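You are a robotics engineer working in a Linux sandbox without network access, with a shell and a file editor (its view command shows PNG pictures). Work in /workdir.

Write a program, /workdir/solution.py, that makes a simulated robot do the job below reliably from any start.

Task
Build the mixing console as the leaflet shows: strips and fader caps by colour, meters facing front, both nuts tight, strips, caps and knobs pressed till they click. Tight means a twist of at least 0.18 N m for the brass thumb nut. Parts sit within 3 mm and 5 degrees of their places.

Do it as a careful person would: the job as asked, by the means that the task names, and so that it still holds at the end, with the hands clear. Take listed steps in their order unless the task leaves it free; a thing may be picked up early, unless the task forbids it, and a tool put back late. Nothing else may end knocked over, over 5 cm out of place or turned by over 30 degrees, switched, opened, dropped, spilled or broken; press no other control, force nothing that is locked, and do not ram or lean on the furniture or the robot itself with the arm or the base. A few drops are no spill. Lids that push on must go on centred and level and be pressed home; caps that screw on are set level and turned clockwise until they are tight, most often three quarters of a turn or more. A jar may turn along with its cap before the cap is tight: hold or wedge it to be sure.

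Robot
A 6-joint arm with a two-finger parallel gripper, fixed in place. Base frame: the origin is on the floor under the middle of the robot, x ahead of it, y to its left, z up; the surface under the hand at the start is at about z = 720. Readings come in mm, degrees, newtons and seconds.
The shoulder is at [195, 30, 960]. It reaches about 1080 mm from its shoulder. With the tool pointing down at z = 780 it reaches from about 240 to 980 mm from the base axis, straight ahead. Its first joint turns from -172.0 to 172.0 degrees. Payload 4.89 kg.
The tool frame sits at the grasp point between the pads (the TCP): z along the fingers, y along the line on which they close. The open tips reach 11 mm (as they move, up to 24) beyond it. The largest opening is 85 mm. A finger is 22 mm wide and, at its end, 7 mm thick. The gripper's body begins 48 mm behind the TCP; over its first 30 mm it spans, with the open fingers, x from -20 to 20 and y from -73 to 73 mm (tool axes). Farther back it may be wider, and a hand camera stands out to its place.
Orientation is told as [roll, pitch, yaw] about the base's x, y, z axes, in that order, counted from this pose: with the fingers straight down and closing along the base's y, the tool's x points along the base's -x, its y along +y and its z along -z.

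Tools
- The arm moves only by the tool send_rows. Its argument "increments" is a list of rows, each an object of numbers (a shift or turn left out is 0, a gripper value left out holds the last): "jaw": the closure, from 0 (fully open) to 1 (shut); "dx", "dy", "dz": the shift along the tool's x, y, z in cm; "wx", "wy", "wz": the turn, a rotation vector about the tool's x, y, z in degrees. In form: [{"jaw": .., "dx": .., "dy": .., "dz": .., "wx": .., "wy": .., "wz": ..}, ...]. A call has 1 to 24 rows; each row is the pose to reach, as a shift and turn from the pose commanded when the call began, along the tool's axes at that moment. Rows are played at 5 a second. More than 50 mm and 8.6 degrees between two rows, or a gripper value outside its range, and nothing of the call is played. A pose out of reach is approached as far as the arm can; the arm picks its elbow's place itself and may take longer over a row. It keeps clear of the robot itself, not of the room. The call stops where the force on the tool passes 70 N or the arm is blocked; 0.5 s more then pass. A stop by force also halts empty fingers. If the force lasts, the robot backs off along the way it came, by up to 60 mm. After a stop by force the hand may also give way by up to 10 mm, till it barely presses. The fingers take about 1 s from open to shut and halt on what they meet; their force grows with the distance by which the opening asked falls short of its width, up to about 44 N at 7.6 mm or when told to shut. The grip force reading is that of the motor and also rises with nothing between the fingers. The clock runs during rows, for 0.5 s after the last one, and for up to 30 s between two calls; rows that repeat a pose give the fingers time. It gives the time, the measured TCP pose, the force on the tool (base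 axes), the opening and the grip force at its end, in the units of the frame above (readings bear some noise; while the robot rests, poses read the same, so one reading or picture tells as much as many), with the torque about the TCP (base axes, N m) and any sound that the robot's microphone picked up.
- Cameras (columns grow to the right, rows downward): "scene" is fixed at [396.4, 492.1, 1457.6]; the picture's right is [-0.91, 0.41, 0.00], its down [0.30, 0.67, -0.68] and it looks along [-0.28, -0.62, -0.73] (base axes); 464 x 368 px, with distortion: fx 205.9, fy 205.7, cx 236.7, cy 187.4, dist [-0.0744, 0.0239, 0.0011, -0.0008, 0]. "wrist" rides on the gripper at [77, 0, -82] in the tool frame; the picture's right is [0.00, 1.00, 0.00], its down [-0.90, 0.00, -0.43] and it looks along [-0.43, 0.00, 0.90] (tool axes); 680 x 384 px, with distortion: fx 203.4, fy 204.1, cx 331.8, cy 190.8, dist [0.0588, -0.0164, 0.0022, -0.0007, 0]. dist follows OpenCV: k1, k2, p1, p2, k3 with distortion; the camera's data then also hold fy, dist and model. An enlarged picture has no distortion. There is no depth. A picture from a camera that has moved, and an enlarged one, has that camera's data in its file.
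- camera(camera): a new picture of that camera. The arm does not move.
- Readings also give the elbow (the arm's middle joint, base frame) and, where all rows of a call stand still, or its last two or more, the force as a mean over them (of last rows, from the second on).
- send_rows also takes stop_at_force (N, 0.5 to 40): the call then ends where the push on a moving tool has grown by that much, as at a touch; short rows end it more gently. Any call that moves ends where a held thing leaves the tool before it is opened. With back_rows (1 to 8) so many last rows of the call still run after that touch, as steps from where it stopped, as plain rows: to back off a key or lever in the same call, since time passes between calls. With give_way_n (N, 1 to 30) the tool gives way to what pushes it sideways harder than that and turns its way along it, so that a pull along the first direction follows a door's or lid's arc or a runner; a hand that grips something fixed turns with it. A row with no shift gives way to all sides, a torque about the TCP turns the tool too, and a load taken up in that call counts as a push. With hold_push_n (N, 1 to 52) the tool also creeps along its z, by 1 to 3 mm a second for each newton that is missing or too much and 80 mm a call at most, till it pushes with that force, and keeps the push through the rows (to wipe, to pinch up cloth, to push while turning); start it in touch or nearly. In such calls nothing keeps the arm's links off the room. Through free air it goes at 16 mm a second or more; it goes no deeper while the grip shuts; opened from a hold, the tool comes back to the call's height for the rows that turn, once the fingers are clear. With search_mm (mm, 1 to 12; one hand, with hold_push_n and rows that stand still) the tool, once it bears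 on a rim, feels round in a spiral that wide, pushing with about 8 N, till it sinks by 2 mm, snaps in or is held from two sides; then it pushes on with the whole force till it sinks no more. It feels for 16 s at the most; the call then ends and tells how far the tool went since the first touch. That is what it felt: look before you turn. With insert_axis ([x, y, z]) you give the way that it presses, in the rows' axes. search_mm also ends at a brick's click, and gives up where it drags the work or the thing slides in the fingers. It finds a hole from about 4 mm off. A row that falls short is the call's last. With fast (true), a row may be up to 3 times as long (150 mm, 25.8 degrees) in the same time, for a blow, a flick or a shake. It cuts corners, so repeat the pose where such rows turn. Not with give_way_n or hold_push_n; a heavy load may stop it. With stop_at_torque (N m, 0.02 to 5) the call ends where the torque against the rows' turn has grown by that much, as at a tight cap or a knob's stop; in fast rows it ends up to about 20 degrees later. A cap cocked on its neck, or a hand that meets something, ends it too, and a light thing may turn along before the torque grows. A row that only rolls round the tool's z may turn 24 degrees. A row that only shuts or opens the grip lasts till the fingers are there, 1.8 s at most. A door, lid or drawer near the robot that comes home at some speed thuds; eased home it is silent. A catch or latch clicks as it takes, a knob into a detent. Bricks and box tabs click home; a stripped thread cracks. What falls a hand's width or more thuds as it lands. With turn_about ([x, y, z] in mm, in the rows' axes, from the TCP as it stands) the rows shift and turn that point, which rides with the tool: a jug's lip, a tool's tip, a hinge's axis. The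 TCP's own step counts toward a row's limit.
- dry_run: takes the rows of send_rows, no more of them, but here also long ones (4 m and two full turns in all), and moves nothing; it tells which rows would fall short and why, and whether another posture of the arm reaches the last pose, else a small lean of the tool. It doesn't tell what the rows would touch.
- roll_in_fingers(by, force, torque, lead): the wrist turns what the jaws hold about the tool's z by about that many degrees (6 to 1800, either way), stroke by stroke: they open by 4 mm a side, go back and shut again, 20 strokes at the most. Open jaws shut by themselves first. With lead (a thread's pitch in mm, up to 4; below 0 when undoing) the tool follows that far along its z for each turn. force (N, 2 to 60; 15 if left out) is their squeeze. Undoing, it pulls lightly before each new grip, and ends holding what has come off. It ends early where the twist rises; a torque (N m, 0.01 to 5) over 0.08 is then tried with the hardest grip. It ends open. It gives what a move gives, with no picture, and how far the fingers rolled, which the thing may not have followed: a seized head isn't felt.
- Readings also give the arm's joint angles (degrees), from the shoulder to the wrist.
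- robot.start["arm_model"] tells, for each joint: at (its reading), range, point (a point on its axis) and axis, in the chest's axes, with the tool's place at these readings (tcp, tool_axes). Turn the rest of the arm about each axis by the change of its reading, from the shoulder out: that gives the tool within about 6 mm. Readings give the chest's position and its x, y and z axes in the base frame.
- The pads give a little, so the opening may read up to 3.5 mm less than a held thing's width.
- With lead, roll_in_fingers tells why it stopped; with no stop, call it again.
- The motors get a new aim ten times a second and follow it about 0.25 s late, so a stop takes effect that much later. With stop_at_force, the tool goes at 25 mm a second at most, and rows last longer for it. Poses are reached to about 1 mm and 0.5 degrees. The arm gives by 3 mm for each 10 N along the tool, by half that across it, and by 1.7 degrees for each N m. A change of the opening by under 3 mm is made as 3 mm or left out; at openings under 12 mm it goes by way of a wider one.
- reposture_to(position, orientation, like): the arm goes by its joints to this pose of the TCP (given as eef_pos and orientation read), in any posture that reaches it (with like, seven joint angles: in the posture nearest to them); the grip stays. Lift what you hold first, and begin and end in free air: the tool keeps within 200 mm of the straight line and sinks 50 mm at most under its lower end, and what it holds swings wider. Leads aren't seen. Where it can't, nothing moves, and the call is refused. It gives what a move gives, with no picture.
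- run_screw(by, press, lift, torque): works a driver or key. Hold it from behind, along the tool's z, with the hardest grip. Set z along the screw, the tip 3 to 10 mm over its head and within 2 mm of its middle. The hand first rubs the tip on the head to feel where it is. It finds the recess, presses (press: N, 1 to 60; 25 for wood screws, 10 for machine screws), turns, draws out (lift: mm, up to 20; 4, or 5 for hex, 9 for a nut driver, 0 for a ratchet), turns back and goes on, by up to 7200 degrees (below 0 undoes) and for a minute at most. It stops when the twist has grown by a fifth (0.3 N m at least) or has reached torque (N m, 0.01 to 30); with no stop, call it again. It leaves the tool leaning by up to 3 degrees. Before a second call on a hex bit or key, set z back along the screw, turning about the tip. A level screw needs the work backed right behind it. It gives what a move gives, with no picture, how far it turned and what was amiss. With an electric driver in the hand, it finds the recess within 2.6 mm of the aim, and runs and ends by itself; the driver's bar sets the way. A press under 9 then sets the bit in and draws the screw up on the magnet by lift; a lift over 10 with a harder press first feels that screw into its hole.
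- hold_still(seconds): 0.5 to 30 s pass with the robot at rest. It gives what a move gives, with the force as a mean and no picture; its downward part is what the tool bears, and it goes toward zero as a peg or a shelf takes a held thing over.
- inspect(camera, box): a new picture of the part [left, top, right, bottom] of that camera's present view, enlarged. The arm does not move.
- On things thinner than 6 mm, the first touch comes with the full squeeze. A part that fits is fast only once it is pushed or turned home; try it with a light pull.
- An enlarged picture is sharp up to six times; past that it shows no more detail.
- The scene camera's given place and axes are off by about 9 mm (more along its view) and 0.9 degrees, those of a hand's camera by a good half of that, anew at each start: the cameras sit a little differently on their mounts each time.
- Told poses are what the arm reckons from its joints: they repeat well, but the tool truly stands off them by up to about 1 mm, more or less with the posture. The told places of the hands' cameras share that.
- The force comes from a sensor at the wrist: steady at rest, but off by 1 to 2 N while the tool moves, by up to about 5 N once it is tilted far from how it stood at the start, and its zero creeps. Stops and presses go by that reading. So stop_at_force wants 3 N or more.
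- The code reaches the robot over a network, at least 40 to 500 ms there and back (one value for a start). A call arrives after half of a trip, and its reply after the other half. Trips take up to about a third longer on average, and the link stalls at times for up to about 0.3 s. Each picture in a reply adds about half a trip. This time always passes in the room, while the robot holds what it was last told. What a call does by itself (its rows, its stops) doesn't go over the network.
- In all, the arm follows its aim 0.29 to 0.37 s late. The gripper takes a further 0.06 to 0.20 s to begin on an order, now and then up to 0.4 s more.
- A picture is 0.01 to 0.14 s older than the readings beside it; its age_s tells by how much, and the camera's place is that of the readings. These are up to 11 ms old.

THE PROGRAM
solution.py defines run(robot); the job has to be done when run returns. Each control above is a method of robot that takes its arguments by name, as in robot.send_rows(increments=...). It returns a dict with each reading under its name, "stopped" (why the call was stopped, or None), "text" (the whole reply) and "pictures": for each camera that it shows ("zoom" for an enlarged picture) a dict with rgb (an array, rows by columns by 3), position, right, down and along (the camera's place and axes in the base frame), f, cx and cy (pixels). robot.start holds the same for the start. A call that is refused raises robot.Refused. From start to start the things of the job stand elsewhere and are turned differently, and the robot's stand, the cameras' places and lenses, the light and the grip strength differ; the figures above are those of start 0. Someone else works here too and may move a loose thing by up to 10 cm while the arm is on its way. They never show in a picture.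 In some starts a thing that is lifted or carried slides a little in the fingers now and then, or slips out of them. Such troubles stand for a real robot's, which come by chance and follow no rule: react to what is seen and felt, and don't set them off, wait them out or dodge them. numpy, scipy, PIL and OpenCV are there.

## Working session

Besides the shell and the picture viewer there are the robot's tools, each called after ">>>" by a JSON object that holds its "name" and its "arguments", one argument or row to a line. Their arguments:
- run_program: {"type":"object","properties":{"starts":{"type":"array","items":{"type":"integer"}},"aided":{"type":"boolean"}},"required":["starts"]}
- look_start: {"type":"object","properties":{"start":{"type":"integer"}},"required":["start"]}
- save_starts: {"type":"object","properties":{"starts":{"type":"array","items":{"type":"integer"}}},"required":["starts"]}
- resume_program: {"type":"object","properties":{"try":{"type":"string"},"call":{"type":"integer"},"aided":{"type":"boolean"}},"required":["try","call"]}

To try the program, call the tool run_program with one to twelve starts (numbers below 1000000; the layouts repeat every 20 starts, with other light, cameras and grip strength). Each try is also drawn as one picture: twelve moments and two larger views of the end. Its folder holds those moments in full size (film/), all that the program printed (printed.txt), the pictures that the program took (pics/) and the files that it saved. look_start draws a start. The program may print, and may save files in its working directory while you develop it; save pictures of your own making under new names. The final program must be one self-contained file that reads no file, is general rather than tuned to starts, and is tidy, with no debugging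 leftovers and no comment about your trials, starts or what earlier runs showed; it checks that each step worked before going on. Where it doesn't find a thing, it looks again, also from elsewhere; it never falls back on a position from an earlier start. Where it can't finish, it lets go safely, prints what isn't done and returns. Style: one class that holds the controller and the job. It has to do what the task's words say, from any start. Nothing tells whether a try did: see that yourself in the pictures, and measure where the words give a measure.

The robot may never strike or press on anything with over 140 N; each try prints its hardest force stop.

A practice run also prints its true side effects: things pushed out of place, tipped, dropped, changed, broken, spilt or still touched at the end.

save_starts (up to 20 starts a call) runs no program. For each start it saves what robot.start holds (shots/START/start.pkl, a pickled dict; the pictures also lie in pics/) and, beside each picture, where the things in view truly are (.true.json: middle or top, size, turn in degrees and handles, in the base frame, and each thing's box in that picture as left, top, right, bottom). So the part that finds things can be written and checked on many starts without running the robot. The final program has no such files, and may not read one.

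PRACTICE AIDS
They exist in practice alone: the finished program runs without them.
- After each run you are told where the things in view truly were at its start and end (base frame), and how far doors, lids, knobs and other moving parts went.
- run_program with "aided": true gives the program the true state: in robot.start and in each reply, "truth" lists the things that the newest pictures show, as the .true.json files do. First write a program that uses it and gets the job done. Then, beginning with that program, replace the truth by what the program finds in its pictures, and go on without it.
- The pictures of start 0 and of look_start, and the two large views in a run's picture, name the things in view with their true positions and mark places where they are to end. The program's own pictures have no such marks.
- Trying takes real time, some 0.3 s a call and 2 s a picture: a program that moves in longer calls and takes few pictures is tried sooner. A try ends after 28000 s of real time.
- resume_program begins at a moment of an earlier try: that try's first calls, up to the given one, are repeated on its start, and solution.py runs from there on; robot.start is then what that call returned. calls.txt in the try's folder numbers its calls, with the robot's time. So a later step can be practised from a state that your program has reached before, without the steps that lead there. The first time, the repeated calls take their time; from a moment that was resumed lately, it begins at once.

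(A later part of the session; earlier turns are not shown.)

```bash
cd /workdir; cat dev/p1_geo.py
```

```text
"""Builds the mixing console: strips, meter bridge, nuts, fader caps and knobs, in the leaflet's order.

Every thing is found by matching a model of its edges to pictures of the hand camera. A part is looked at just
before it is gripped, again in the fingers together with its place, and once more when it has been let go.
Lengths are in mm, angles in degrees. A thing's axes are x to its back, y to its left and z up, from its foot.
"""
from functools import lru_cache
from itertools import islice, product
from types import SimpleNamespace as Record

import cv2
import numpy as np
from scipy import fft
from scipy.ndimage import maximum_filter1d
from scipy.optimize import least_squares
from scipy.spatial.distance import cdist
from scipy.spatial.transform import Rotation

X, Y, Z = np.eye(3)
DOWN = np.diag([-1.0, 1.0, -1.0, 1.0])      # the tool's axes with the fingers straight down
TABLE = 720.0
BOARD = 28.0                                # thickness of the board that the kit lies on
SLANT = 56.0                                # how far the hand may lean near the table
HUES = {'red': 2, 'yellow': 46, 'green': 130, 'blue': 218}
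COLOURS = (*HUES, 'white')

# Places on the console frame.
DECK = 34.0
LABEL_X = -81.6
BAYS = [(-15.0, 92.0 - 46.0 * i, 14.4) for i in range(5)]
BRIDGE_SEAT = (66.6, 0.0, 38.2)
STUDS = [(69.6, 108.0, 43.4), (69.6, -108.0, 43.4)]
THREAD = 7.0                                # length of the thread that a nut runs down, at 1 mm a turn
# Places on a strip.
BLADE = (-30.0, 0.0, 32.6)
SHAFT = (40.0, 0.0, 32.6)
SEAT_OFFSET = np.array([0.4, 0.0, 0.0])     # from the blade and the shaft to the middles of the cap and the knob


# ---------------------------------------------------------------- poses

def shift(x=0.0, y=0.0, z=0.0):
    pose = np.eye(4)
    pose[:3, 3] = x, y, z
    return pose


def turn(x=0.0, y=0.0, z=0.0):
    pose = np.eye(4)
    pose[:3, :3] = Rotation.from_rotvec([x, y, z], degrees=True).as_matrix()
    return pose


def step(six):
    """The pose made of a shift and a rotation vector."""
    return shift(*six[:3]) @ turn(*six[3:])


def six_of(pose):
    return np.r_[pose[:3, 3], Rotation.from_matrix(pose[:3, :3]).as_rotvec(degrees=True)]


def inv(pose):
    return np.linalg.inv(pose)


def put(pose, points):
    return np.asarray(points, float) @ pose[:3, :3].T + pose[:3, 3]


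def unit(vectors):
    return vectors / np.maximum(np.linalg.norm(vectors, axis=-1, keepdims=True), 1e-9)


def wrap(angle):
    return (angle + 180.0) % 360.0 - 180.0


def heading(pose):
    """The direction of the x axis seen from above."""
    return float(np.degrees(np.arctan2(-pose[0, 1] + pose[1, 0], pose[1, 1] + pose[0, 0])))


def angle_of(cosine):
    return np.degrees(np.arccos(np.clip(cosine, -1, 1)))


def lean(pose):
    """The angle between the z axis and straight up."""
    return float(angle_of(pose[2, 2]))


def apart(one, other):
    """The distance and the angle between two poses."""
    six = six_of(inv(one) @ other)
    return np.linalg.norm(six[:3]), np.linalg.norm(six[3:])


def at_height(pose, z):
    return shift(z=z - pose[2, 3]) @ pose


def lattice(*ticks):
    return np.stack(np.meshgrid(*ticks, indexing='ij'), -1).reshape(-1, len(ticks))


def turns_of(order, *ticks):
    """The rotation matrices for a lattice of Euler angles."""
    return Rotation.from_euler(order, lattice(*ticks), degrees=True).as_matrix()


# ---------------------------------------------------------------- models
# A model has convex solids, a skin of points on them, edge samples and colour samples. An edge sample is a point,
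# its direction, the normals of its two faces, the way to its brighter side (if sure), whether it shows only as an
# outline, and a weight. A colour sample is a point and its face's normal.

def rectangle(x, y, long, wide):
    return np.array([x, y]) + np.array([[1, -1], [1, 1], [-1, 1], [-1, -1]]) * [long / 2, wide / 2]


def circle(x, y, diameter, sides=24):
    angles = np.arange(sides) * 2 * np.pi / sides
    return np.array([x, y]) + np.c_[np.cos(angles), np.sin(angles)] * diameter / 2 * (1 + 3.3 / sides ** 2)


def edge(a, b, face, other, pitch, weight, bright=(0, 0, 0), outline=False, trim=0.0):
    length = np.linalg.norm(b - a)
    count = max(1, round((length - 2 * trim) / pitch))
    along = (b - a) / length
    places = trim + (np.arange(count) + 0.5) / count * (length - 2 * trim)
    return [np.r_[a + s * along, along, face, other, bright, outline, weight] for s in places]


def sides_of(outline, z):
    corners = np.c_[outline, np.full(len(outline), float(z))]
    for a, b in zip(corners, np.roll(corners, -1, 0)):
        yield a, b, unit(np.cross(b - a, Z))


def model(edges=(), solids=(), paint=(), skin=()):
    return Record(edges=np.reshape(edges, (-1, 17)), solids=list(solids), paint=np.reshape(paint, (-1, 6)),
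                  skin=np.reshape(skin, (-1, 3)))


def outside(planes, points):
    """How far points are outside of a convex solid."""
    return (points @ planes[:, :3].T + planes[:, 3]).max(-1)


def prism(outline, low, high, pitch=3.0, weight=0.0, bevel=0.0, painted=False):
    """An upright solid; its edges count only if it has a weight."""
    sides = list(sides_of(outline, low))
    rise, inset, edges, paint = (high - low) * Z, 0.3 * bevel, [], []
    for i, (a, b, out) in enumerate(sides):
        before = sides[i - 1][2]
        for lift, face in ((0, -Z), (rise, Z)):
            move = lift - inset * (out + face)
            edges += edge(a + move, b + move, out, face, pitch, weight, trim=bevel)
        foot = a - inset * (out + before)
        edges += edge(foot, foot + rise, out, before, pitch, weight, outline=len(sides) > 4, trim=bevel)
        paint += [np.r_[a + s * (b - a) + rise / 2, out] for s in (0.25, 0.5, 0.75)]
    planes = np.array([np.r_[out, -out @ a] for a, _, out in sides] + [np.r_[Z, -high], np.r_[-Z, low]])
    corners = np.array([a + lift for a, _, _ in sides for lift in (0, rise)])
    grid = lattice(*(np.linspace(a, b, int((b - a) / pitch) + 2) for a, b in zip(corners.min(0), corners.max(0))))
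    rims = np.array([row[:3] for row in edges])
    skin = np.vstack([corners, grid[np.abs(outside(planes, grid)) < 0.1], rims[:len(rims) * (len(sides) > 4)]])
    solid = Record(planes=planes + [0, 0, 0, inset + 0.45], corners=corners)
    return model(edges if weight else (), [solid], paint if painted else (), skin)


def decal(outline, z, pitch=3.0, weight=1.0, bright=0, trim=0.0):
    """A mark on a level face: bright is 1 if it is lighter than its ground, -1 if darker and 0 if unsure."""
    return model([row for a, b, out in sides_of(outline, z) if np.linalg.norm(b - a) > 2 * trim
                  for row in edge(a, b, Z, Z, pitch, weight, -bright * out, trim=trim)])


def spots(xs, ys, z, face=Z):
    return model(paint=[np.r_[x, y, z, face] for x in xs for y in ys])


def solids_at(pose, shape):
    back = inv(pose)
    return [Record(planes=solid.planes @ back, corners=put(pose, solid.corners)) for solid in shape.solids]


def placed(pose, shape):
    edges, paint = shape.edges.copy(), shape.paint.copy()
    for rows, end in ((edges, 15), (paint, 6)):
        rows[:, :3] = put(pose, rows[:, :3])
        for k in range(3, end, 3):
            rows[:, k:k + 3] = rows[:, k:k + 3] @ pose[:3, :3].T
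    return model(edges, solids_at(pose, shape), paint, put(pose, shape.skin))


def joined(*shapes):
    return model(np.vstack([s.edges for s in shapes]), [solid for s in shapes for solid in s.solids],
                 np.vstack([s.paint for s in shapes]), np.vstack([s.skin for s in shapes]))


def corners_of(shape, pose=np.eye(4)):
    return put(pose, np.vstack([solid.corners for solid in shape.solids]))


def middle_of(shape):
    """The middle of a model, and how far the model reaches from it."""
    corners = corners_of(shape)
    middle = (corners.min(0) + corners.max(0)) / 2
    return middle, np.linalg.norm(corners - middle, axis=1).max()


def frame_model():
    parts = [prism(rectangle(-80.3, 0, 19.4, 244), 0, DECK), prism(rectangle(65.3, 0, 49.4, 244), 0, DECK),
             prism(rectangle(75.8, 0, 28.4, 244), DECK, 38, 8, 0.15), prism(rectangle(0, 0, 180, 244), 0, 14)]
    for side in (1, -1):
        parts += [prism(rectangle(0, 128 * side, 184.2, 12.4), 0, 40.2, 8, 0.2, bevel=3),
                  prism(rectangle(-15, 114.3 * side, 111.3, 15.4), 0, DECK)]
    for x, y, _ in BAYS:
        parts += [decal(rectangle(LABEL_X, y, 12.4, 30.4), DECK + 0.4, 2.5, 1.0, bright=1, trim=2.5),
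                  decal(rectangle(-5, y, 50.2, 8.2), 14.7, 5, 0.7, bright=1, trim=1),
                  decal(rectangle(x, y, 111.3, 29.1), DECK, 8, 0.4, trim=3)]
    return joined(*parts, *(prism(rectangle(x, y - 23, 111.3, 16.9), 0, DECK) for x, y, _ in BAYS[:4]),
                  *(prism(circle(x, y, 5.6, 8), 38, 59) for x, y, _ in STUDS))


def strip_model(shaft):
    parts = [prism(rectangle(0, 0, 115.8, 32), 20.5, 31, 5, 0.5, bevel=0.8, painted=True),
             prism(rectangle(0, 0, 109, 27.2), 0, 21, 8, 0.1), prism(rectangle(65, 0, 14, 19.8), 20.5, 24, 4, 0.4),
             prism(rectangle(BLADE[0], 0, 2.5, 5.8), 31, 42), decal(rectangle(-20, 0, 66, 26), 31.2, 4, 1.0, trim=3),
             spots((15, 31, 54), (-12, 12), 31), spots((-55.5,), (-8, 0, 8), 31), spots((54,), (-4, 4), 31),
             spots((-40, -20, 0), (-14.3, 14.3), 31)]
    parts += [decal(rectangle(7 - 9 * k, y, 1.25, 5.45), 31.2, 2.5, 0.7, bright=1) for k in range(7) for y in (-8, 8)]
    return joined(*parts, *[prism(circle(SHAFT[0], 0, 6, 8), 31, 44)] * shaft)


def dial_model():
    """The two meter dials on the housing's front."""
    flat = joined(*(joined(decal(rectangle(23.5, y, 24.6, 57), 0, 5, 0.6, bright=1, trim=3),
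                           spots((14, 33), (y - 24, y + 24), 0)) for y in (-30.8, 30.8)))
    return placed(shift(-14.2) @ turn(y=-90), flat)


def bridge_model():
    holes = [decal(circle(3, y, 8, 12), 5.2, 3, 1.0) for _, y, _ in STUDS]
    return joined(prism(rectangle(0, 0, 38, 242.3), 0, 5.2, 6, 1.0), *holes, dial_model(),
                  prism(rectangle(1, 0, 30, 132), 5, 41.3, 6, 0.6, bevel=1.5))


def nut_model():
    return joined(prism(circle(0, 0, 28.2), 5, 14, 3, 0.6, painted=True), prism(circle(0, 0, 15), 0, 5, 3, 0.1),
                  decal(circle(0, 0, 6.3, 16), 14, 3, 1.0), spots((-7, 7), (-7, 7), 14),
                  spots((-8, 8), (-8, 8), 5, -Z))


def cap_model():
    return joined(prism(rectangle(0, 0, 22.3, 14.3), 0, 13, 2, 0.6, bevel=1.2, painted=True),
                  decal(rectangle(0, 0, 1.6, 13.4), 13.3, 1.5, 1.0, trim=1), spots((-8, -4, 4, 8), (-4, 0, 4), 13))


def knob_model():
    """The top is a mirror; from the side only its bright rim shows."""
    rim = [row for a, b, out in sides_of(circle(0, 0, 14.2), 14) for row in edge(a, b, out, out, 3, 0.01, Z)]
    return joined(prism(circle(0, 0, 16.3), 0, 13, 2, 0.2, painted=True), prism(circle(0, 0, 14), 13, 14.8),
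                  decal(circle(0, 0, 13.6), 14.9, 3, 0.5, bright=1), model(rim))


def tip_depth(gap):
    """How far the fingertips reach beyond the TCP."""
    return 24.0 - 57.0 * (1 - np.sqrt(1 - ((gap / 2 - 5) / 57) ** 2))


@lru_cache
def hand_model(gap):
    """Pads, their backs, the links above them, the gripper's body and the camera, in the tool's axes."""
    tip, parts = tip_depth(gap), []
    for side in (1, -1):
        parts += [prism(rectangle(0, side * (gap / 2 + 3.5), 22, 7), tip - 38, tip, 3.7),
                  prism(rectangle(0, side * (gap / 2 + 11), 18, 8), tip - 38, tip - 6, 4.6),
                  prism(rectangle(0, side * (gap / 2 + 15), 28, 24), -48, tip - 32, 7.1)]
    flank = np.array([(48, 42 + 0.37 * gap), (70, 62 + 0.13 * gap), (95, 62 + 0.1 * gap), (140, 40)])
    body = placed(turn(y=90), prism(np.vstack([flank * [1, -1], flank[::-1]]), -20, 20, 10))
    camera = model(skin=prism(rectangle(62, 0, 54, 70), -125, -79, 12).skin)
    return joined(*parts, body, camera, prism(circle(0, 0, 84, 12), -200, -95, 20))


def bench_model():
    """The board and the table, about the frame."""
    return joined(prism(rectangle(30, 0, 270, 850), -BOARD, 0, 200),
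                  prism(rectangle(0, 0, 760, 1400), -BOARD - 20, -BOARD, 200))


def keep_out_model():
    """What the arm stays out of, about the frame: the leaflet behind the board and the things beside it."""
    return joined(prism(rectangle(330, 0, 200, 1400), -BOARD, 40, 200),
                  *(prism(rectangle(180 + 20 * k, 0, 20, 430), -BOARD, 25 * k, 200) for k in range(11)),
                  *(prism(rectangle(200, side * 585, 460, 230), -BOARD, 190, 200) for side in (1, -1)))


# ---------------------------------------------------------------- clearance

def terrain(solids, margin):
    """A map of the solids' heights in tenths, two cells to the mm. Each solid is taken to be wider by the margin."""
    corners = np.vstack([solid.corners[:, :2] for solid in solids])
    origin = corners.min(0) - 2 * margin - 2
    heights = np.full(np.int32(2 * (corners.max(0) + 2 * margin + 2 - origin))[::-1], 10 * TABLE, np.int16)
    for solid in sorted(solids, key=lambda solid: solid.corners[:, 2].max()):
        outline = cv2.convexHull(np.int32(32 * (solid.corners[:, :2] - origin)))
        top = round(10 * solid.corners[:, 2].max())
        cv2.fillConvexPoly(heights, outline, top, shift=4)
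        cv2.polylines(heights, [outline], True, top, round(4 * margin), shift=4)
    return Record(heights=heights, origin=origin, margin=margin)


def heights_at(ground, points):
    cells = np.int32(np.clip(2 * (points[:, :2] - ground.origin) + 0.5, 0, np.array(ground.heights.shape[::-1]) - 1))
    return ground.heights[cells[:, 1], cells[:, 0]] / 10


def headroom(ground, points):
    """The least height of the points over a terrain."""
    return float((points[:, 2] - heights_at(ground, points)).min())


def room_for(points, grounds):
    """The widest margin that the points keep from the terrain."""
    return max((ground.margin for ground in grounds if headroom(ground, points) > ground.margin / 2), default=0.0)


def sunk(points, solids):
    """How deep the deepest of the points lies in one of the solids."""
    return max((-outside(solid.planes, points).min() for solid in solids), default=-np.inf)


def core_of(shape):
    """Points inside a model."""
    return np.vstack([(1 - s) * solid.corners.mean(0) + s * solid.corners for solid in shape.solids
                      for s in (0, 0.4, 0.8)])


# ---------------------------------------------------------------- pictures

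def camera_pose(picture):
    u, _, v = np.linalg.svd(np.array([picture['right'], picture['down'], picture['along']], float).T)
    pose = shift(*picture['position'])
    pose[:3, :3] = u @ v
    return pose


def view_of(picture, mount_error, screens=()):
    """A picture with its camera; screens are the solids of the hand as it stood then."""
    rgb = np.asarray(picture['rgb'], np.float32)
    told = camera_pose(picture)
< truncated lines 352-464 >
...line + side * along[:, None] + blur * across[:, None])
                 - sample(image, line + side * along[:, None] - blur * across[:, None])
                 for side in (-1.2 * blur, 0, 1.2 * blur)) / 3
    strength = np.linalg.norm(change, axis=2)
    wrong_way = np.sign(bright)[:, None] * (change.max(2) + change.min(2)) < 0
    peaks = np.zeros(strength.shape, bool)
    peaks[:, 1:-1] = (strength[:, 1:-1] >= strength[:, :-2]) & (strength[:, 1:-1] > strength[:, 2:])
    worth = np.where(peaks & ~wrong_way, strength / (strength + 1.5), 0) * np.exp(-(offsets / span) ** 2)
    best, rows = np.clip(worth.argmax(1), 1, 19), np.arange(len(edges))
    before, here, after = (strength[rows, best + k] for k in (-1, 0, 1))
    fine = np.clip((after - before) / np.maximum(4 * here - 2 * before - 2 * after, 1e-6), -0.5, 0.5)
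    offset = offsets[best] + fine * span / 10
    sure = np.where(worth[rows, best] > 0, np.clip((here - 0.25) / 0.6, 0, 1), 0)
    return Record(view=view, points=edges[:, :3], across=across, grain=grain, sure=sure, weight=edges[:, 16],
                  target=pixels + offset[:, None] * across, miss=offset * grain)


def misses(found, pose, camera=None):
    pixels = project(found.view, put(pose, found.points), camera)[0]
    return ((pixels - found.target) * found.across).sum(1) * found.grain


def agreement(*founds):
    """The share of a model's edges that the pictures bear out."""
    borne = np.concatenate([f.sure * np.exp(-(f.miss / np.maximum(0.4, 0.7 * f.grain)) ** 4) for f in founds])
    return float(np.average(borne, weights=np.concatenate([f.weight for f in founds])))


def softened(errors, founds, scale):
    """Residuals in which far misses count little, and all samples of a view as some twenty free ones."""
    weight = np.concatenate([f.weight * f.sure for f in founds])
    weight = weight * 20 * len(founds) / max(weight.sum(), 1e-6)
    return np.sign(errors) * np.sqrt(weight * np.log1p((errors / scale) ** 2)) * scale / 0.15


def fit(views, shape, pose, freedom, screens=(), reaches=(2.5, 1.5, 1.0, 0.7), pivot=None):
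    """Draws a model onto the edges of the views. freedom tells how far it may shift and turn about the pivot."""
    pivot = shift(*pose[:3, 3]) if pivot is None else pivot
    freedom, local = np.array(freedom, float), inv(pivot) @ pose
    free = np.flatnonzero(freedom)

    def pose_at(values):
        six = np.zeros(6)
        six[free] = values * freedom[free]
        return pivot @ step(six) @ local

    def residuals(values):
        trial = pose_at(values)
        return np.r_[softened(np.concatenate([misses(found, trial) for found in founds]), founds, reach / 4), values]

    best = np.zeros(len(free))
    for reach in (*reaches, None):
        pose = pose_at(best)
        seen = [(view, showing(view, shape, pose, screens)) for view in views]
        founds = [match(view, edges, pose, reach or 0.8) for view, edges in seen if len(edges) >= 8]
        if not founds:
            return pose, 0.0
        if reach is None:
            return pose, agreement(*founds)
        best = least_squares(residuals, best, max_nfev=6).x


def edge_field(view, centre, half, height, grain):
    """The picture's edges on a level plane, as complex numbers that hold twice their direction."""
    ticks = np.arange(-half, half, grain)
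    points = np.stack(np.broadcast_arrays(centre[0] + ticks[:, None], centre[1] + ticks[None], height), -1)
    pixels, fineness = project(view, points)
    flat = sample(blurred(view, 0.5 * grain / np.median(fineness))[0], pixels)
    field = ((cv2.Sobel(flat, cv2.CV_32F, 0, 1) + 1j * cv2.Sobel(flat, cv2.CV_32F, 1, 0)) ** 2).sum(2) / 64
    size = np.sqrt(np.abs(field))
    field *= in_picture(view, pixels) / (size + 1e-3) / (size + 0.3)
    return cv2.GaussianBlur(field.real, (0, 0), 0.8) + 1j * cv2.GaussianBlur(field.imag, (0, 0), 0.8)


def likely_poses(view, shape, floor, centre, half, period, count):
    """Level poses on a floor where the picture holds the outlines that the model shows from above."""
    edges = shape.edges[facing(3000 * Z, shape)]
    edges = edges[np.abs(edges[:, 5]) < 0.3]
    radius = np.linalg.norm(edges[:, :2], axis=1).max()
    grain = max(1.0, radius / 60)
    level = np.round(edges[:, 2] / 7)
    layers = [edges[level == k] for k in np.unique(level) if edges[level == k, 16].sum() > 0.15 * edges[:, 16].sum()]
    size = fft.next_fast_len(int(2 * (half + radius) / grain))
    half = (size - 0.5) * grain / 2
    spectra = [fft.fft2(edge_field(view, centre, half, floor + layer[:, 2].mean(), grain).astype(np.complex64))
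               for layer in layers]
    best, best_yaw = np.full((size, size), -1.0), np.zeros((size, size))
    for yaw in np.arange(0, max(period, 1), np.degrees(2.2 * grain / radius)):
        spin, total = np.exp(1j * np.radians(yaw)), 0
        for layer, spectrum in zip(layers, spectra):
            places = (layer[:, 0] + 1j * layer[:, 1]) * spin / grain
            stencil = np.zeros((size, size), np.complex64)
            np.add.at(stencil, (np.round(places.real).astype(int), np.round(places.imag).astype(int)),
                      -layer[:, 16] * ((layer[:, 3] + 1j * layer[:, 4]) * spin) ** 2)
            total = total + spectrum * np.conj(fft.fft2(stencil))
        score = fft.ifft2(total).real / sum(layer[:, 16].sum() for layer in layers)
        best_yaw[score > best] = yaw
        best = np.maximum(best, score)
    poses = []
    while len(poses) < count and best.max() > 0.22:
        i, j = np.unravel_index(best.argmax(), best.shape)
        poses.append(shift(centre[0] - half + i * grain, centre[1] - half + j * grain, floor) @ turn(z=best_yaw[i, j]))
        cv2.circle(best, (int(j), int(i)), int(7 / grain), -1, -1)
    return poses


def directions(spacing):
    """Unit vectors about that many degrees apart, all round."""
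    rings = np.radians(np.linspace(0, 180, round(180 / spacing) + 1))
    return np.array([(np.sin(ring) * np.cos(angle), np.sin(ring) * np.sin(angle), np.cos(ring)) for ring in rings
                     for angle in np.linspace(0, 2 * np.pi, int(360 / spacing * np.sin(ring)) + 1, endpoint=False)])


def scored_poses(views, shape, turns, places, screens):
    """Tries turns of a model at places of its middle. Gives score, turn and place of the best three for each turn."""
    middle, radius = middle_of(shape)
    grain, centre = max(1.25, radius / 30), (places.min(0) + places.max(0)) / 2

    def cells_of(points, eye):
        rays = points - eye
        return (eye[:2] - centre[:2] + rays[..., :2] * (centre[2] - eye[2]) / rays[..., 2:]) / grain

    def layer_of(view):
        eye = view.pose[:3, 3]
        cells = cells_of(places, eye)
        size = 2 * fft.next_fast_len(int(np.abs(cells).max() + radius / grain))
        field = edge_field(view, centre - grain / 4, (size - 0.5) * grain / 2, centre[2], grain)
        free = in_picture(view, project(view, places)[0]) & ~hidden(eye, places + radius / 4 * Z, screens)
        return Record(eye=eye, spectrum=fft.fft2(field.astype(np.complex64)), free=free,
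                      cells=np.int32(cells + size / 2 + 0.5) @ [size, 1])

    def scores(batch, layer):
        weight = shape.aspects[((layer.eye - centre) @ batch @ shape.sights.T).argmax(1)]
        which, rows = np.nonzero(weight)
        points, along = (np.einsum('nij,nj->ni', batch[which], vectors[rows])
                         for vectors in (shape.edges[:, :3] - middle, shape.edges[:, 3:6]))
        spot = cells_of(centre + points, layer.eye)
        across = unit(cells_of(centre + points + along, layer.eye) - spot) @ [1j, -1]
        stencils = np.zeros((len(batch), *layer.spectrum.shape), np.complex64)
        cells = np.round(spot).astype(int).T % len(layer.spectrum)
        np.add.at(stencils, (which, *cells), np.complex64(weight[which, rows] * across ** 2))
        maps = fft.ifft2(layer.spectrum * np.conj(fft.fft2(stencils))).real
        return maps.reshape(len(batch), -1)[:, layer.cells] * layer.free

    layers, found = [layer_of(view) for view in views], []
    shares = np.float32(np.maximum(sum(layer.free for layer in layers), 2) ** -0.7)
    for batch in np.array_split(turns, len(turns) // 16 + 1):
        total = shares * sum(scores(batch, layer) for layer in layers)
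        for _ in range(3):
            best = places[total.argmax(1)]
            found += zip(total.max(1), batch, best)
            total[cdist(best, places) < radius / 2] = 0
    return found


def tumbled_poses(views, shape, turns, places, screens):
    """Yields unlike poses of a model that are clear of the screens, the best borne out first."""
    middle, radius = middle_of(shape)
    slabs = (places[:, 2] - places[:, 2].min()) * radius // 2000
    found = [item for slab in np.unique(slabs)
             for item in scored_poses(views, shape, turns, places[slabs == slab], screens)]
    core, given = core_of(shape), []
    for _, rotation, place in sorted(found, key=lambda item: -item[0])[:1000]:
        pose = shift(*place - rotation @ middle)
        pose[:3, :3] = rotation
        if all(np.linalg.norm(place - at) > max(12, radius / 5) or (rotation * turned).sum() < 2.8
               for at, turned in given):
            given.append((place, rotation))
            if sunk(put(pose, core), screens) < max(3, radius / 15):
                yield pose


def all_round(shape):
    """A model for any side: all its edges count, and it knows which of them show from where."""
    shape = joined(shape)
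    shape.edges[:, 16] = np.maximum(shape.edges[:, 16], 0.5)
    shape.sights = directions(12)
    shape.aspects = np.zeros((len(shape.sights), len(shape.edges)), np.float32)
    for row, sight in zip(shape.aspects, shape.sights):
        shown = facing(middle_of(shape)[0] + 300 * sight, shape)
        row[shown] = shape.edges[shown, 16] / np.sqrt(shape.edges[shown, 16].sum())
    return shape


def resting_places(shape, point, half, solids):
    """The points within half of a point at which a model's middle may be, if it lies on or leans on the solids."""
    radius, thick = middle_of(shape)[1], np.ptp(corners_of(shape), axis=0).min() / 2
    pitch = max(2, radius / 22)
    places = lattice(*(np.arange(at - half, at + half, pitch) for at in point[:2]),
                     np.arange(TABLE, TABLE + BOARD + 110, 1.5 * pitch))
    low, high = (places[:, 2] - heights_at(terrain(solids, margin), places) - thick for margin in (0.5, 0.7 * radius))
    return places[(low > -3) & (high < 8 + 0.1 * radius)]


def lying(views, part, point, half, solids, white):
    """How a part may lie within half of a point, in whatever way: finds with their worth, the best first."""
    shape = all_round(part.shape)
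    middle, radius = middle_of(shape)
    solids = [solid for solid in solids if np.all(np.abs(solid.corners.mean(0) - point)[:2]
                                                  < np.ptp(solid.corners, axis=0)[:2] / 2 + half + radius + 50)]
    places = resting_places(shape, point, half, solids)
    whole = shape.edges[:, 16] @ (1 - 0.75 * shape.edges[:, 15])
    axis = np.eye(3)[np.ptp(corners_of(shape), axis=0).argmax()]
    changes = [turn(*180 * way) for way in np.eye(3)] + [turn(*angle * axis) for angle in (90, -90, 15, -15)]
    changes += [shift(*share * radius * axis) for share in (-0.3, -0.2, -0.1, 0.1, 0.2, 0.3) if radius > 30]

    def judged(guess):
        pose, quality = fit(views, shape, guess, (6, 6, 6, 12, 12, 12), solids, pivot=shift(*put(guess, middle)),
                            reaches=np.geomspace(max(3, radius / 10), 0.8, 5 + (radius > 30)))
        founds = [match(view, edges, pose, 0.8) for view in views if len(edges := showing(view, shape, pose, solids))]
        worth = sum((agreement(found) - 0.4) * found.weight.sum() for found in founds) / whole
        colour = colour_of(np.vstack([paint_of(view, shape, pose, solids) for view in views]), white)
        worth -= (sunk(put(pose, core_of(shape)), solids) > 2.5) + 2 * (part.colour not in (None, colour))
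        return Record(pose=pose, quality=quality, worth=worth)

    def best_of(guesses):
        return max(map(judged, guesses), key=lambda found: found.worth, default=Record(worth=-np.inf))

    def bettered(found):
        while True:
            other = best_of(found.pose @ shift(*middle) @ change @ shift(*-middle) for change in changes)
            if other.worth <= found.worth + 0.02:
                return found
            found = other

    finds, tried = [], []
    if part.last is not None and np.abs(put(part.last, middle) - point)[:2].max() < half:
        finds.append(judged(part.last))
    for pose in tumbled_poses(views, shape, part.kind.turns, places, solids):
        spot = put(pose, middle)
        if all(np.linalg.norm(spot - other) > 8 + radius / 3 for other in tried):
            tried.append(spot)
            near = places[np.linalg.norm(places - spot, axis=1) < 8 + radius / 2.5]
            others = tumbled_poses(views, shape, part.kind.turns, near, solids)
            finds.append(best_of([pose, *islice(others, 10 if radius > 30 else max(20 - 2 * len(finds), 6))]))
            if finds[-1].worth > 0.5 or len(finds) == (8 if radius > 30 else 20):
                break
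    finds.sort(key=lambda found: -found.worth)
    return sorted(map(bettered, finds[:2]), key=lambda found: -found.worth)


def pointer_of(view, pose):
    """The heading of the dark line on a knob's top."""
    angles = np.radians(np.arange(0, 360, 3))
    rays = np.c_[np.cos(angles), np.sin(angles), 0 * angles]
    points = pose[:3, 3] + 14.9 * Z + np.linspace(2.0, 5.2, 6)[:, None, None] * rays
    shade = sample(view.tone, project(view, points)[0]).sum((0, 2))
    contrast = np.roll(shade, 12) + np.roll(shade, -12) - np.roll(shade, 1) - np.roll(shade, -1)
    rough = shift(*pose[:3, 3]) @ turn(z=np.degrees(angles[contrast.argmax()]))
    line = decal(rectangle(3.2, 0, 6.4, 1.3), 14.9, 0.5, bright=-1, trim=0.8)
    return heading(fit([view], line, rough, (0, 0.5, 0, 0, 0, 10), reaches=(1.0, 0.7))[0])


def calibrate(views, shape, poses):
    """The camera's error on its mount and the pose of a level model, from its poses in views from several sides."""
    values, spread = np.zeros(10), np.array([6, 6, 6, 0.7, 0.7, 0.7, 50, 50, 50, 20])
    anchors = [match(view, showing(view, shape, pose), pose, 0.8) for view, pose in zip(views, poses)]
    start = shift(*poses[0][:3, 3]) @ turn(z=heading(poses[0]))

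    def errors_at(values):
        pose = start @ shift(*values[6:9]) @ turn(z=values[9])
        return pose, [misses(found, pose, found.view.told @ step(values[:6])) for found in anchors]

    def residuals(values):
        return np.r_[softened(np.concatenate(errors_at(values)[1]), anchors, scale), values / spread]

    for scale in (5.0, 1.0, 0.3):
        values = least_squares(residuals, values).x
    pose, errors = errors_at(values)
    return step(values[:6]), pose, max(np.median(np.abs(error)) for error in errors)
```

```bash
cd /workdir; sed -n 348,468p dev/p1_geo.py
```

```text
def view_of(picture, mount_error, screens=()):
    """A picture with its camera; screens are the solids of the hand as it stood then."""
    rgb = np.asarray(picture['rgb'], np.float32)
    told = camera_pose(picture)
    return Record(rgb=rgb, tone=np.sqrt(rgb + 8), told=told, pose=told @ mount_error, blurred={}, screens=screens,
                  f=np.array([picture['f'], picture.get('fy', picture['f'])]), dist=picture.get('dist'),
                  centre=np.array([picture['cx'], picture['cy']]), size=np.array(rgb.shape[1::-1]))


def project(view, points, pose=None):
    """The pixels of points, and the size of a pixel there."""
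    pose = view.pose if pose is None else pose
    local = (points - pose[:3, 3]) @ pose[:3, :3]
    depth = np.maximum(local[..., 2], 1.0)
    flat = local[..., :2] / depth[..., None]
    if view.dist is not None:
        k1, k2, p1, p2 = view.dist[:4]
        x, y = flat[..., 0], flat[..., 1]
        r2 = np.minimum(x * x + y * y, 3.5)
        radial = 1 + k1 * r2 + k2 * r2 * r2
        flat = np.stack([x * radial + 2 * p1 * x * y + p2 * (r2 + 2 * x * x),
                         y * radial + 2 * p2 * x * y + p1 * (r2 + 2 * y * y)], -1)
    return flat * view.f + view.centre, depth / view.f[0]


def in_picture(view, pixels, margin=3):
    return ((pixels > margin) & (pixels < view.size - 1 - margin)).all(-1)


def sample(image, pixels):
    pixels = np.asarray(pixels, np.float32)
    return cv2.remap(image, pixels[..., 0], pixels[..., 1], cv2.INTER_LINEAR, borderMode=cv2.BORDER_REPLICATE)


def blurred(view, blur):
    blur = round(float(np.clip(blur, 0.7, 3.0)) * 3) / 3
    if blur not in view.blurred:
        view.blurred[blur] = cv2.GaussianBlur(view.tone, (0, 0), blur)
    return view.blurred[blur], blur


def hidden(eye, points, solids):
    """Which of the points lie behind one of the solids."""
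    covered = np.zeros(len(points), bool)
    rays = points - eye
    for solid in solids:
        start = solid.planes[:, :3] @ eye + solid.planes[:, 3]
        slope = rays @ solid.planes[:, :3].T
        slope[np.abs(slope) < 1e-9] = 1e-9
        crossing = -start / slope
        enter = np.where(slope < 0, crossing, 0).max(1)
        leave = np.where(slope > 0, crossing, 1).min(1)
        covered |= enter < leave
    return covered


def facing(eye, shape):
    """The numbers of the edge samples of a model that show from a point."""
    edges = shape.edges
    sight = unit(eye - edges[:, :3])
    one, two = (edges[:, 6:9] * sight).sum(1), (edges[:, 9:12] * sight).sum(1)
    keep = np.where(edges[:, 15] > 0, (one > 0) != (two > 0), np.maximum(one, two) > 0.12)
    keep = np.flatnonzero(keep & (np.abs((edges[:, 3:6] * sight).sum(1)) < 0.97))
    return keep[~hidden(eye, edges[keep, :3], shape.solids)]


def showing(view, shape, pose, screens=()):
    """The edge samples of a model that the view can show, in the model's axes."""
    edges = shape.edges[facing(put(inv(pose), view.pose[:3, 3]), shape)]
    edges = edges[in_picture(view, project(view, put(pose, edges[:, :3]))[0])]
    return edges[~hidden(view.pose[:3, 3], put(pose, edges[:, :3]), [*screens, *view.screens])]


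def share_shown(view, shape, pose, screens=()):
    whole = shape.edges[facing(put(inv(pose), view.pose[:3, 3]), shape)]
    return showing(view, shape, pose, screens)[:, 16].sum() / whole[:, 16].sum()


def paint_of(view, shape, pose, screens=()):
    """The colours that the view shows at a model's colour samples."""
    eye, paint = view.pose[:3, 3], placed(pose, shape)
    points = paint.paint[:, :3]
    pixels = project(view, points)[0]
    keep = ((paint.paint[:, 3:] * unit(eye - points)).sum(1) > 0.35) & in_picture(view, pixels)
    keep &= ~hidden(eye, points, [*paint.solids, *screens, *view.screens])
    return sample(view.rgb, pixels[keep][None])[0] if keep.any() else np.zeros((0, 3), np.float32)


def colour_of(samples, white):
    """The name of the colour that samples show, given how white looks. Glare may wash out most of them."""
    if len(samples) < 3:
        return None
    hue, saturation, value = cv2.cvtColor((samples / white).astype(np.float32)[None], cv2.COLOR_RGB2HSV)[0].T
    if np.percentile(value, 70) < 0.2:
        return None
    tinted = saturation > 0.38
    if tinted.mean() < 0.15:
        tinted = saturation > 0.16
        if tinted.mean() < 0.6:
            return 'white'
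    votes = {name: np.mean(np.abs(wrap(hue[tinted] - wanted)) < 24) for name, wanted in HUES.items()}
    name = max(votes, key=votes.get)
    return name if votes[name] > 0.6 else None


def match(view, edges, pose, reach):
    """For each edge sample, the picture's nearest strong edge within reach, across its direction."""
    points = put(pose, edges[:, :3])
    pixels, grain = project(view, points)
    along = unit(project(view, put(pose, edges[:, :3] + 0.2 * edges[:, 3:6]))[0] - pixels)
    across = along[:, ::-1] * [1, -1]
    bright = ((project(view, put(pose, edges[:, :3] + 0.2 * edges[:, 12:15]))[0] - pixels) * across).sum(1)
    span = max(reach / np.median(grain), 2.0)
    image, blur = blurred(view, span / 7)
    offsets = np.linspace(-span, span, 21)
    line = pixels[:, None] + offsets[:, None] * across[:, None]
    change = sum(sample(image, line + side * along[:, None] + blur * across[:, None])
                 - sample(image, line + side * along[:, None] - blur * across[:, None])
                 for side in (-1.2 * blur, 0, 1.2 * blur)) / 3
    strength = np.linalg.norm(change, axis=2)
    wrong_way = np.sign(bright)[:, None] * (change.max(2) + change.min(2)) < 0
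```

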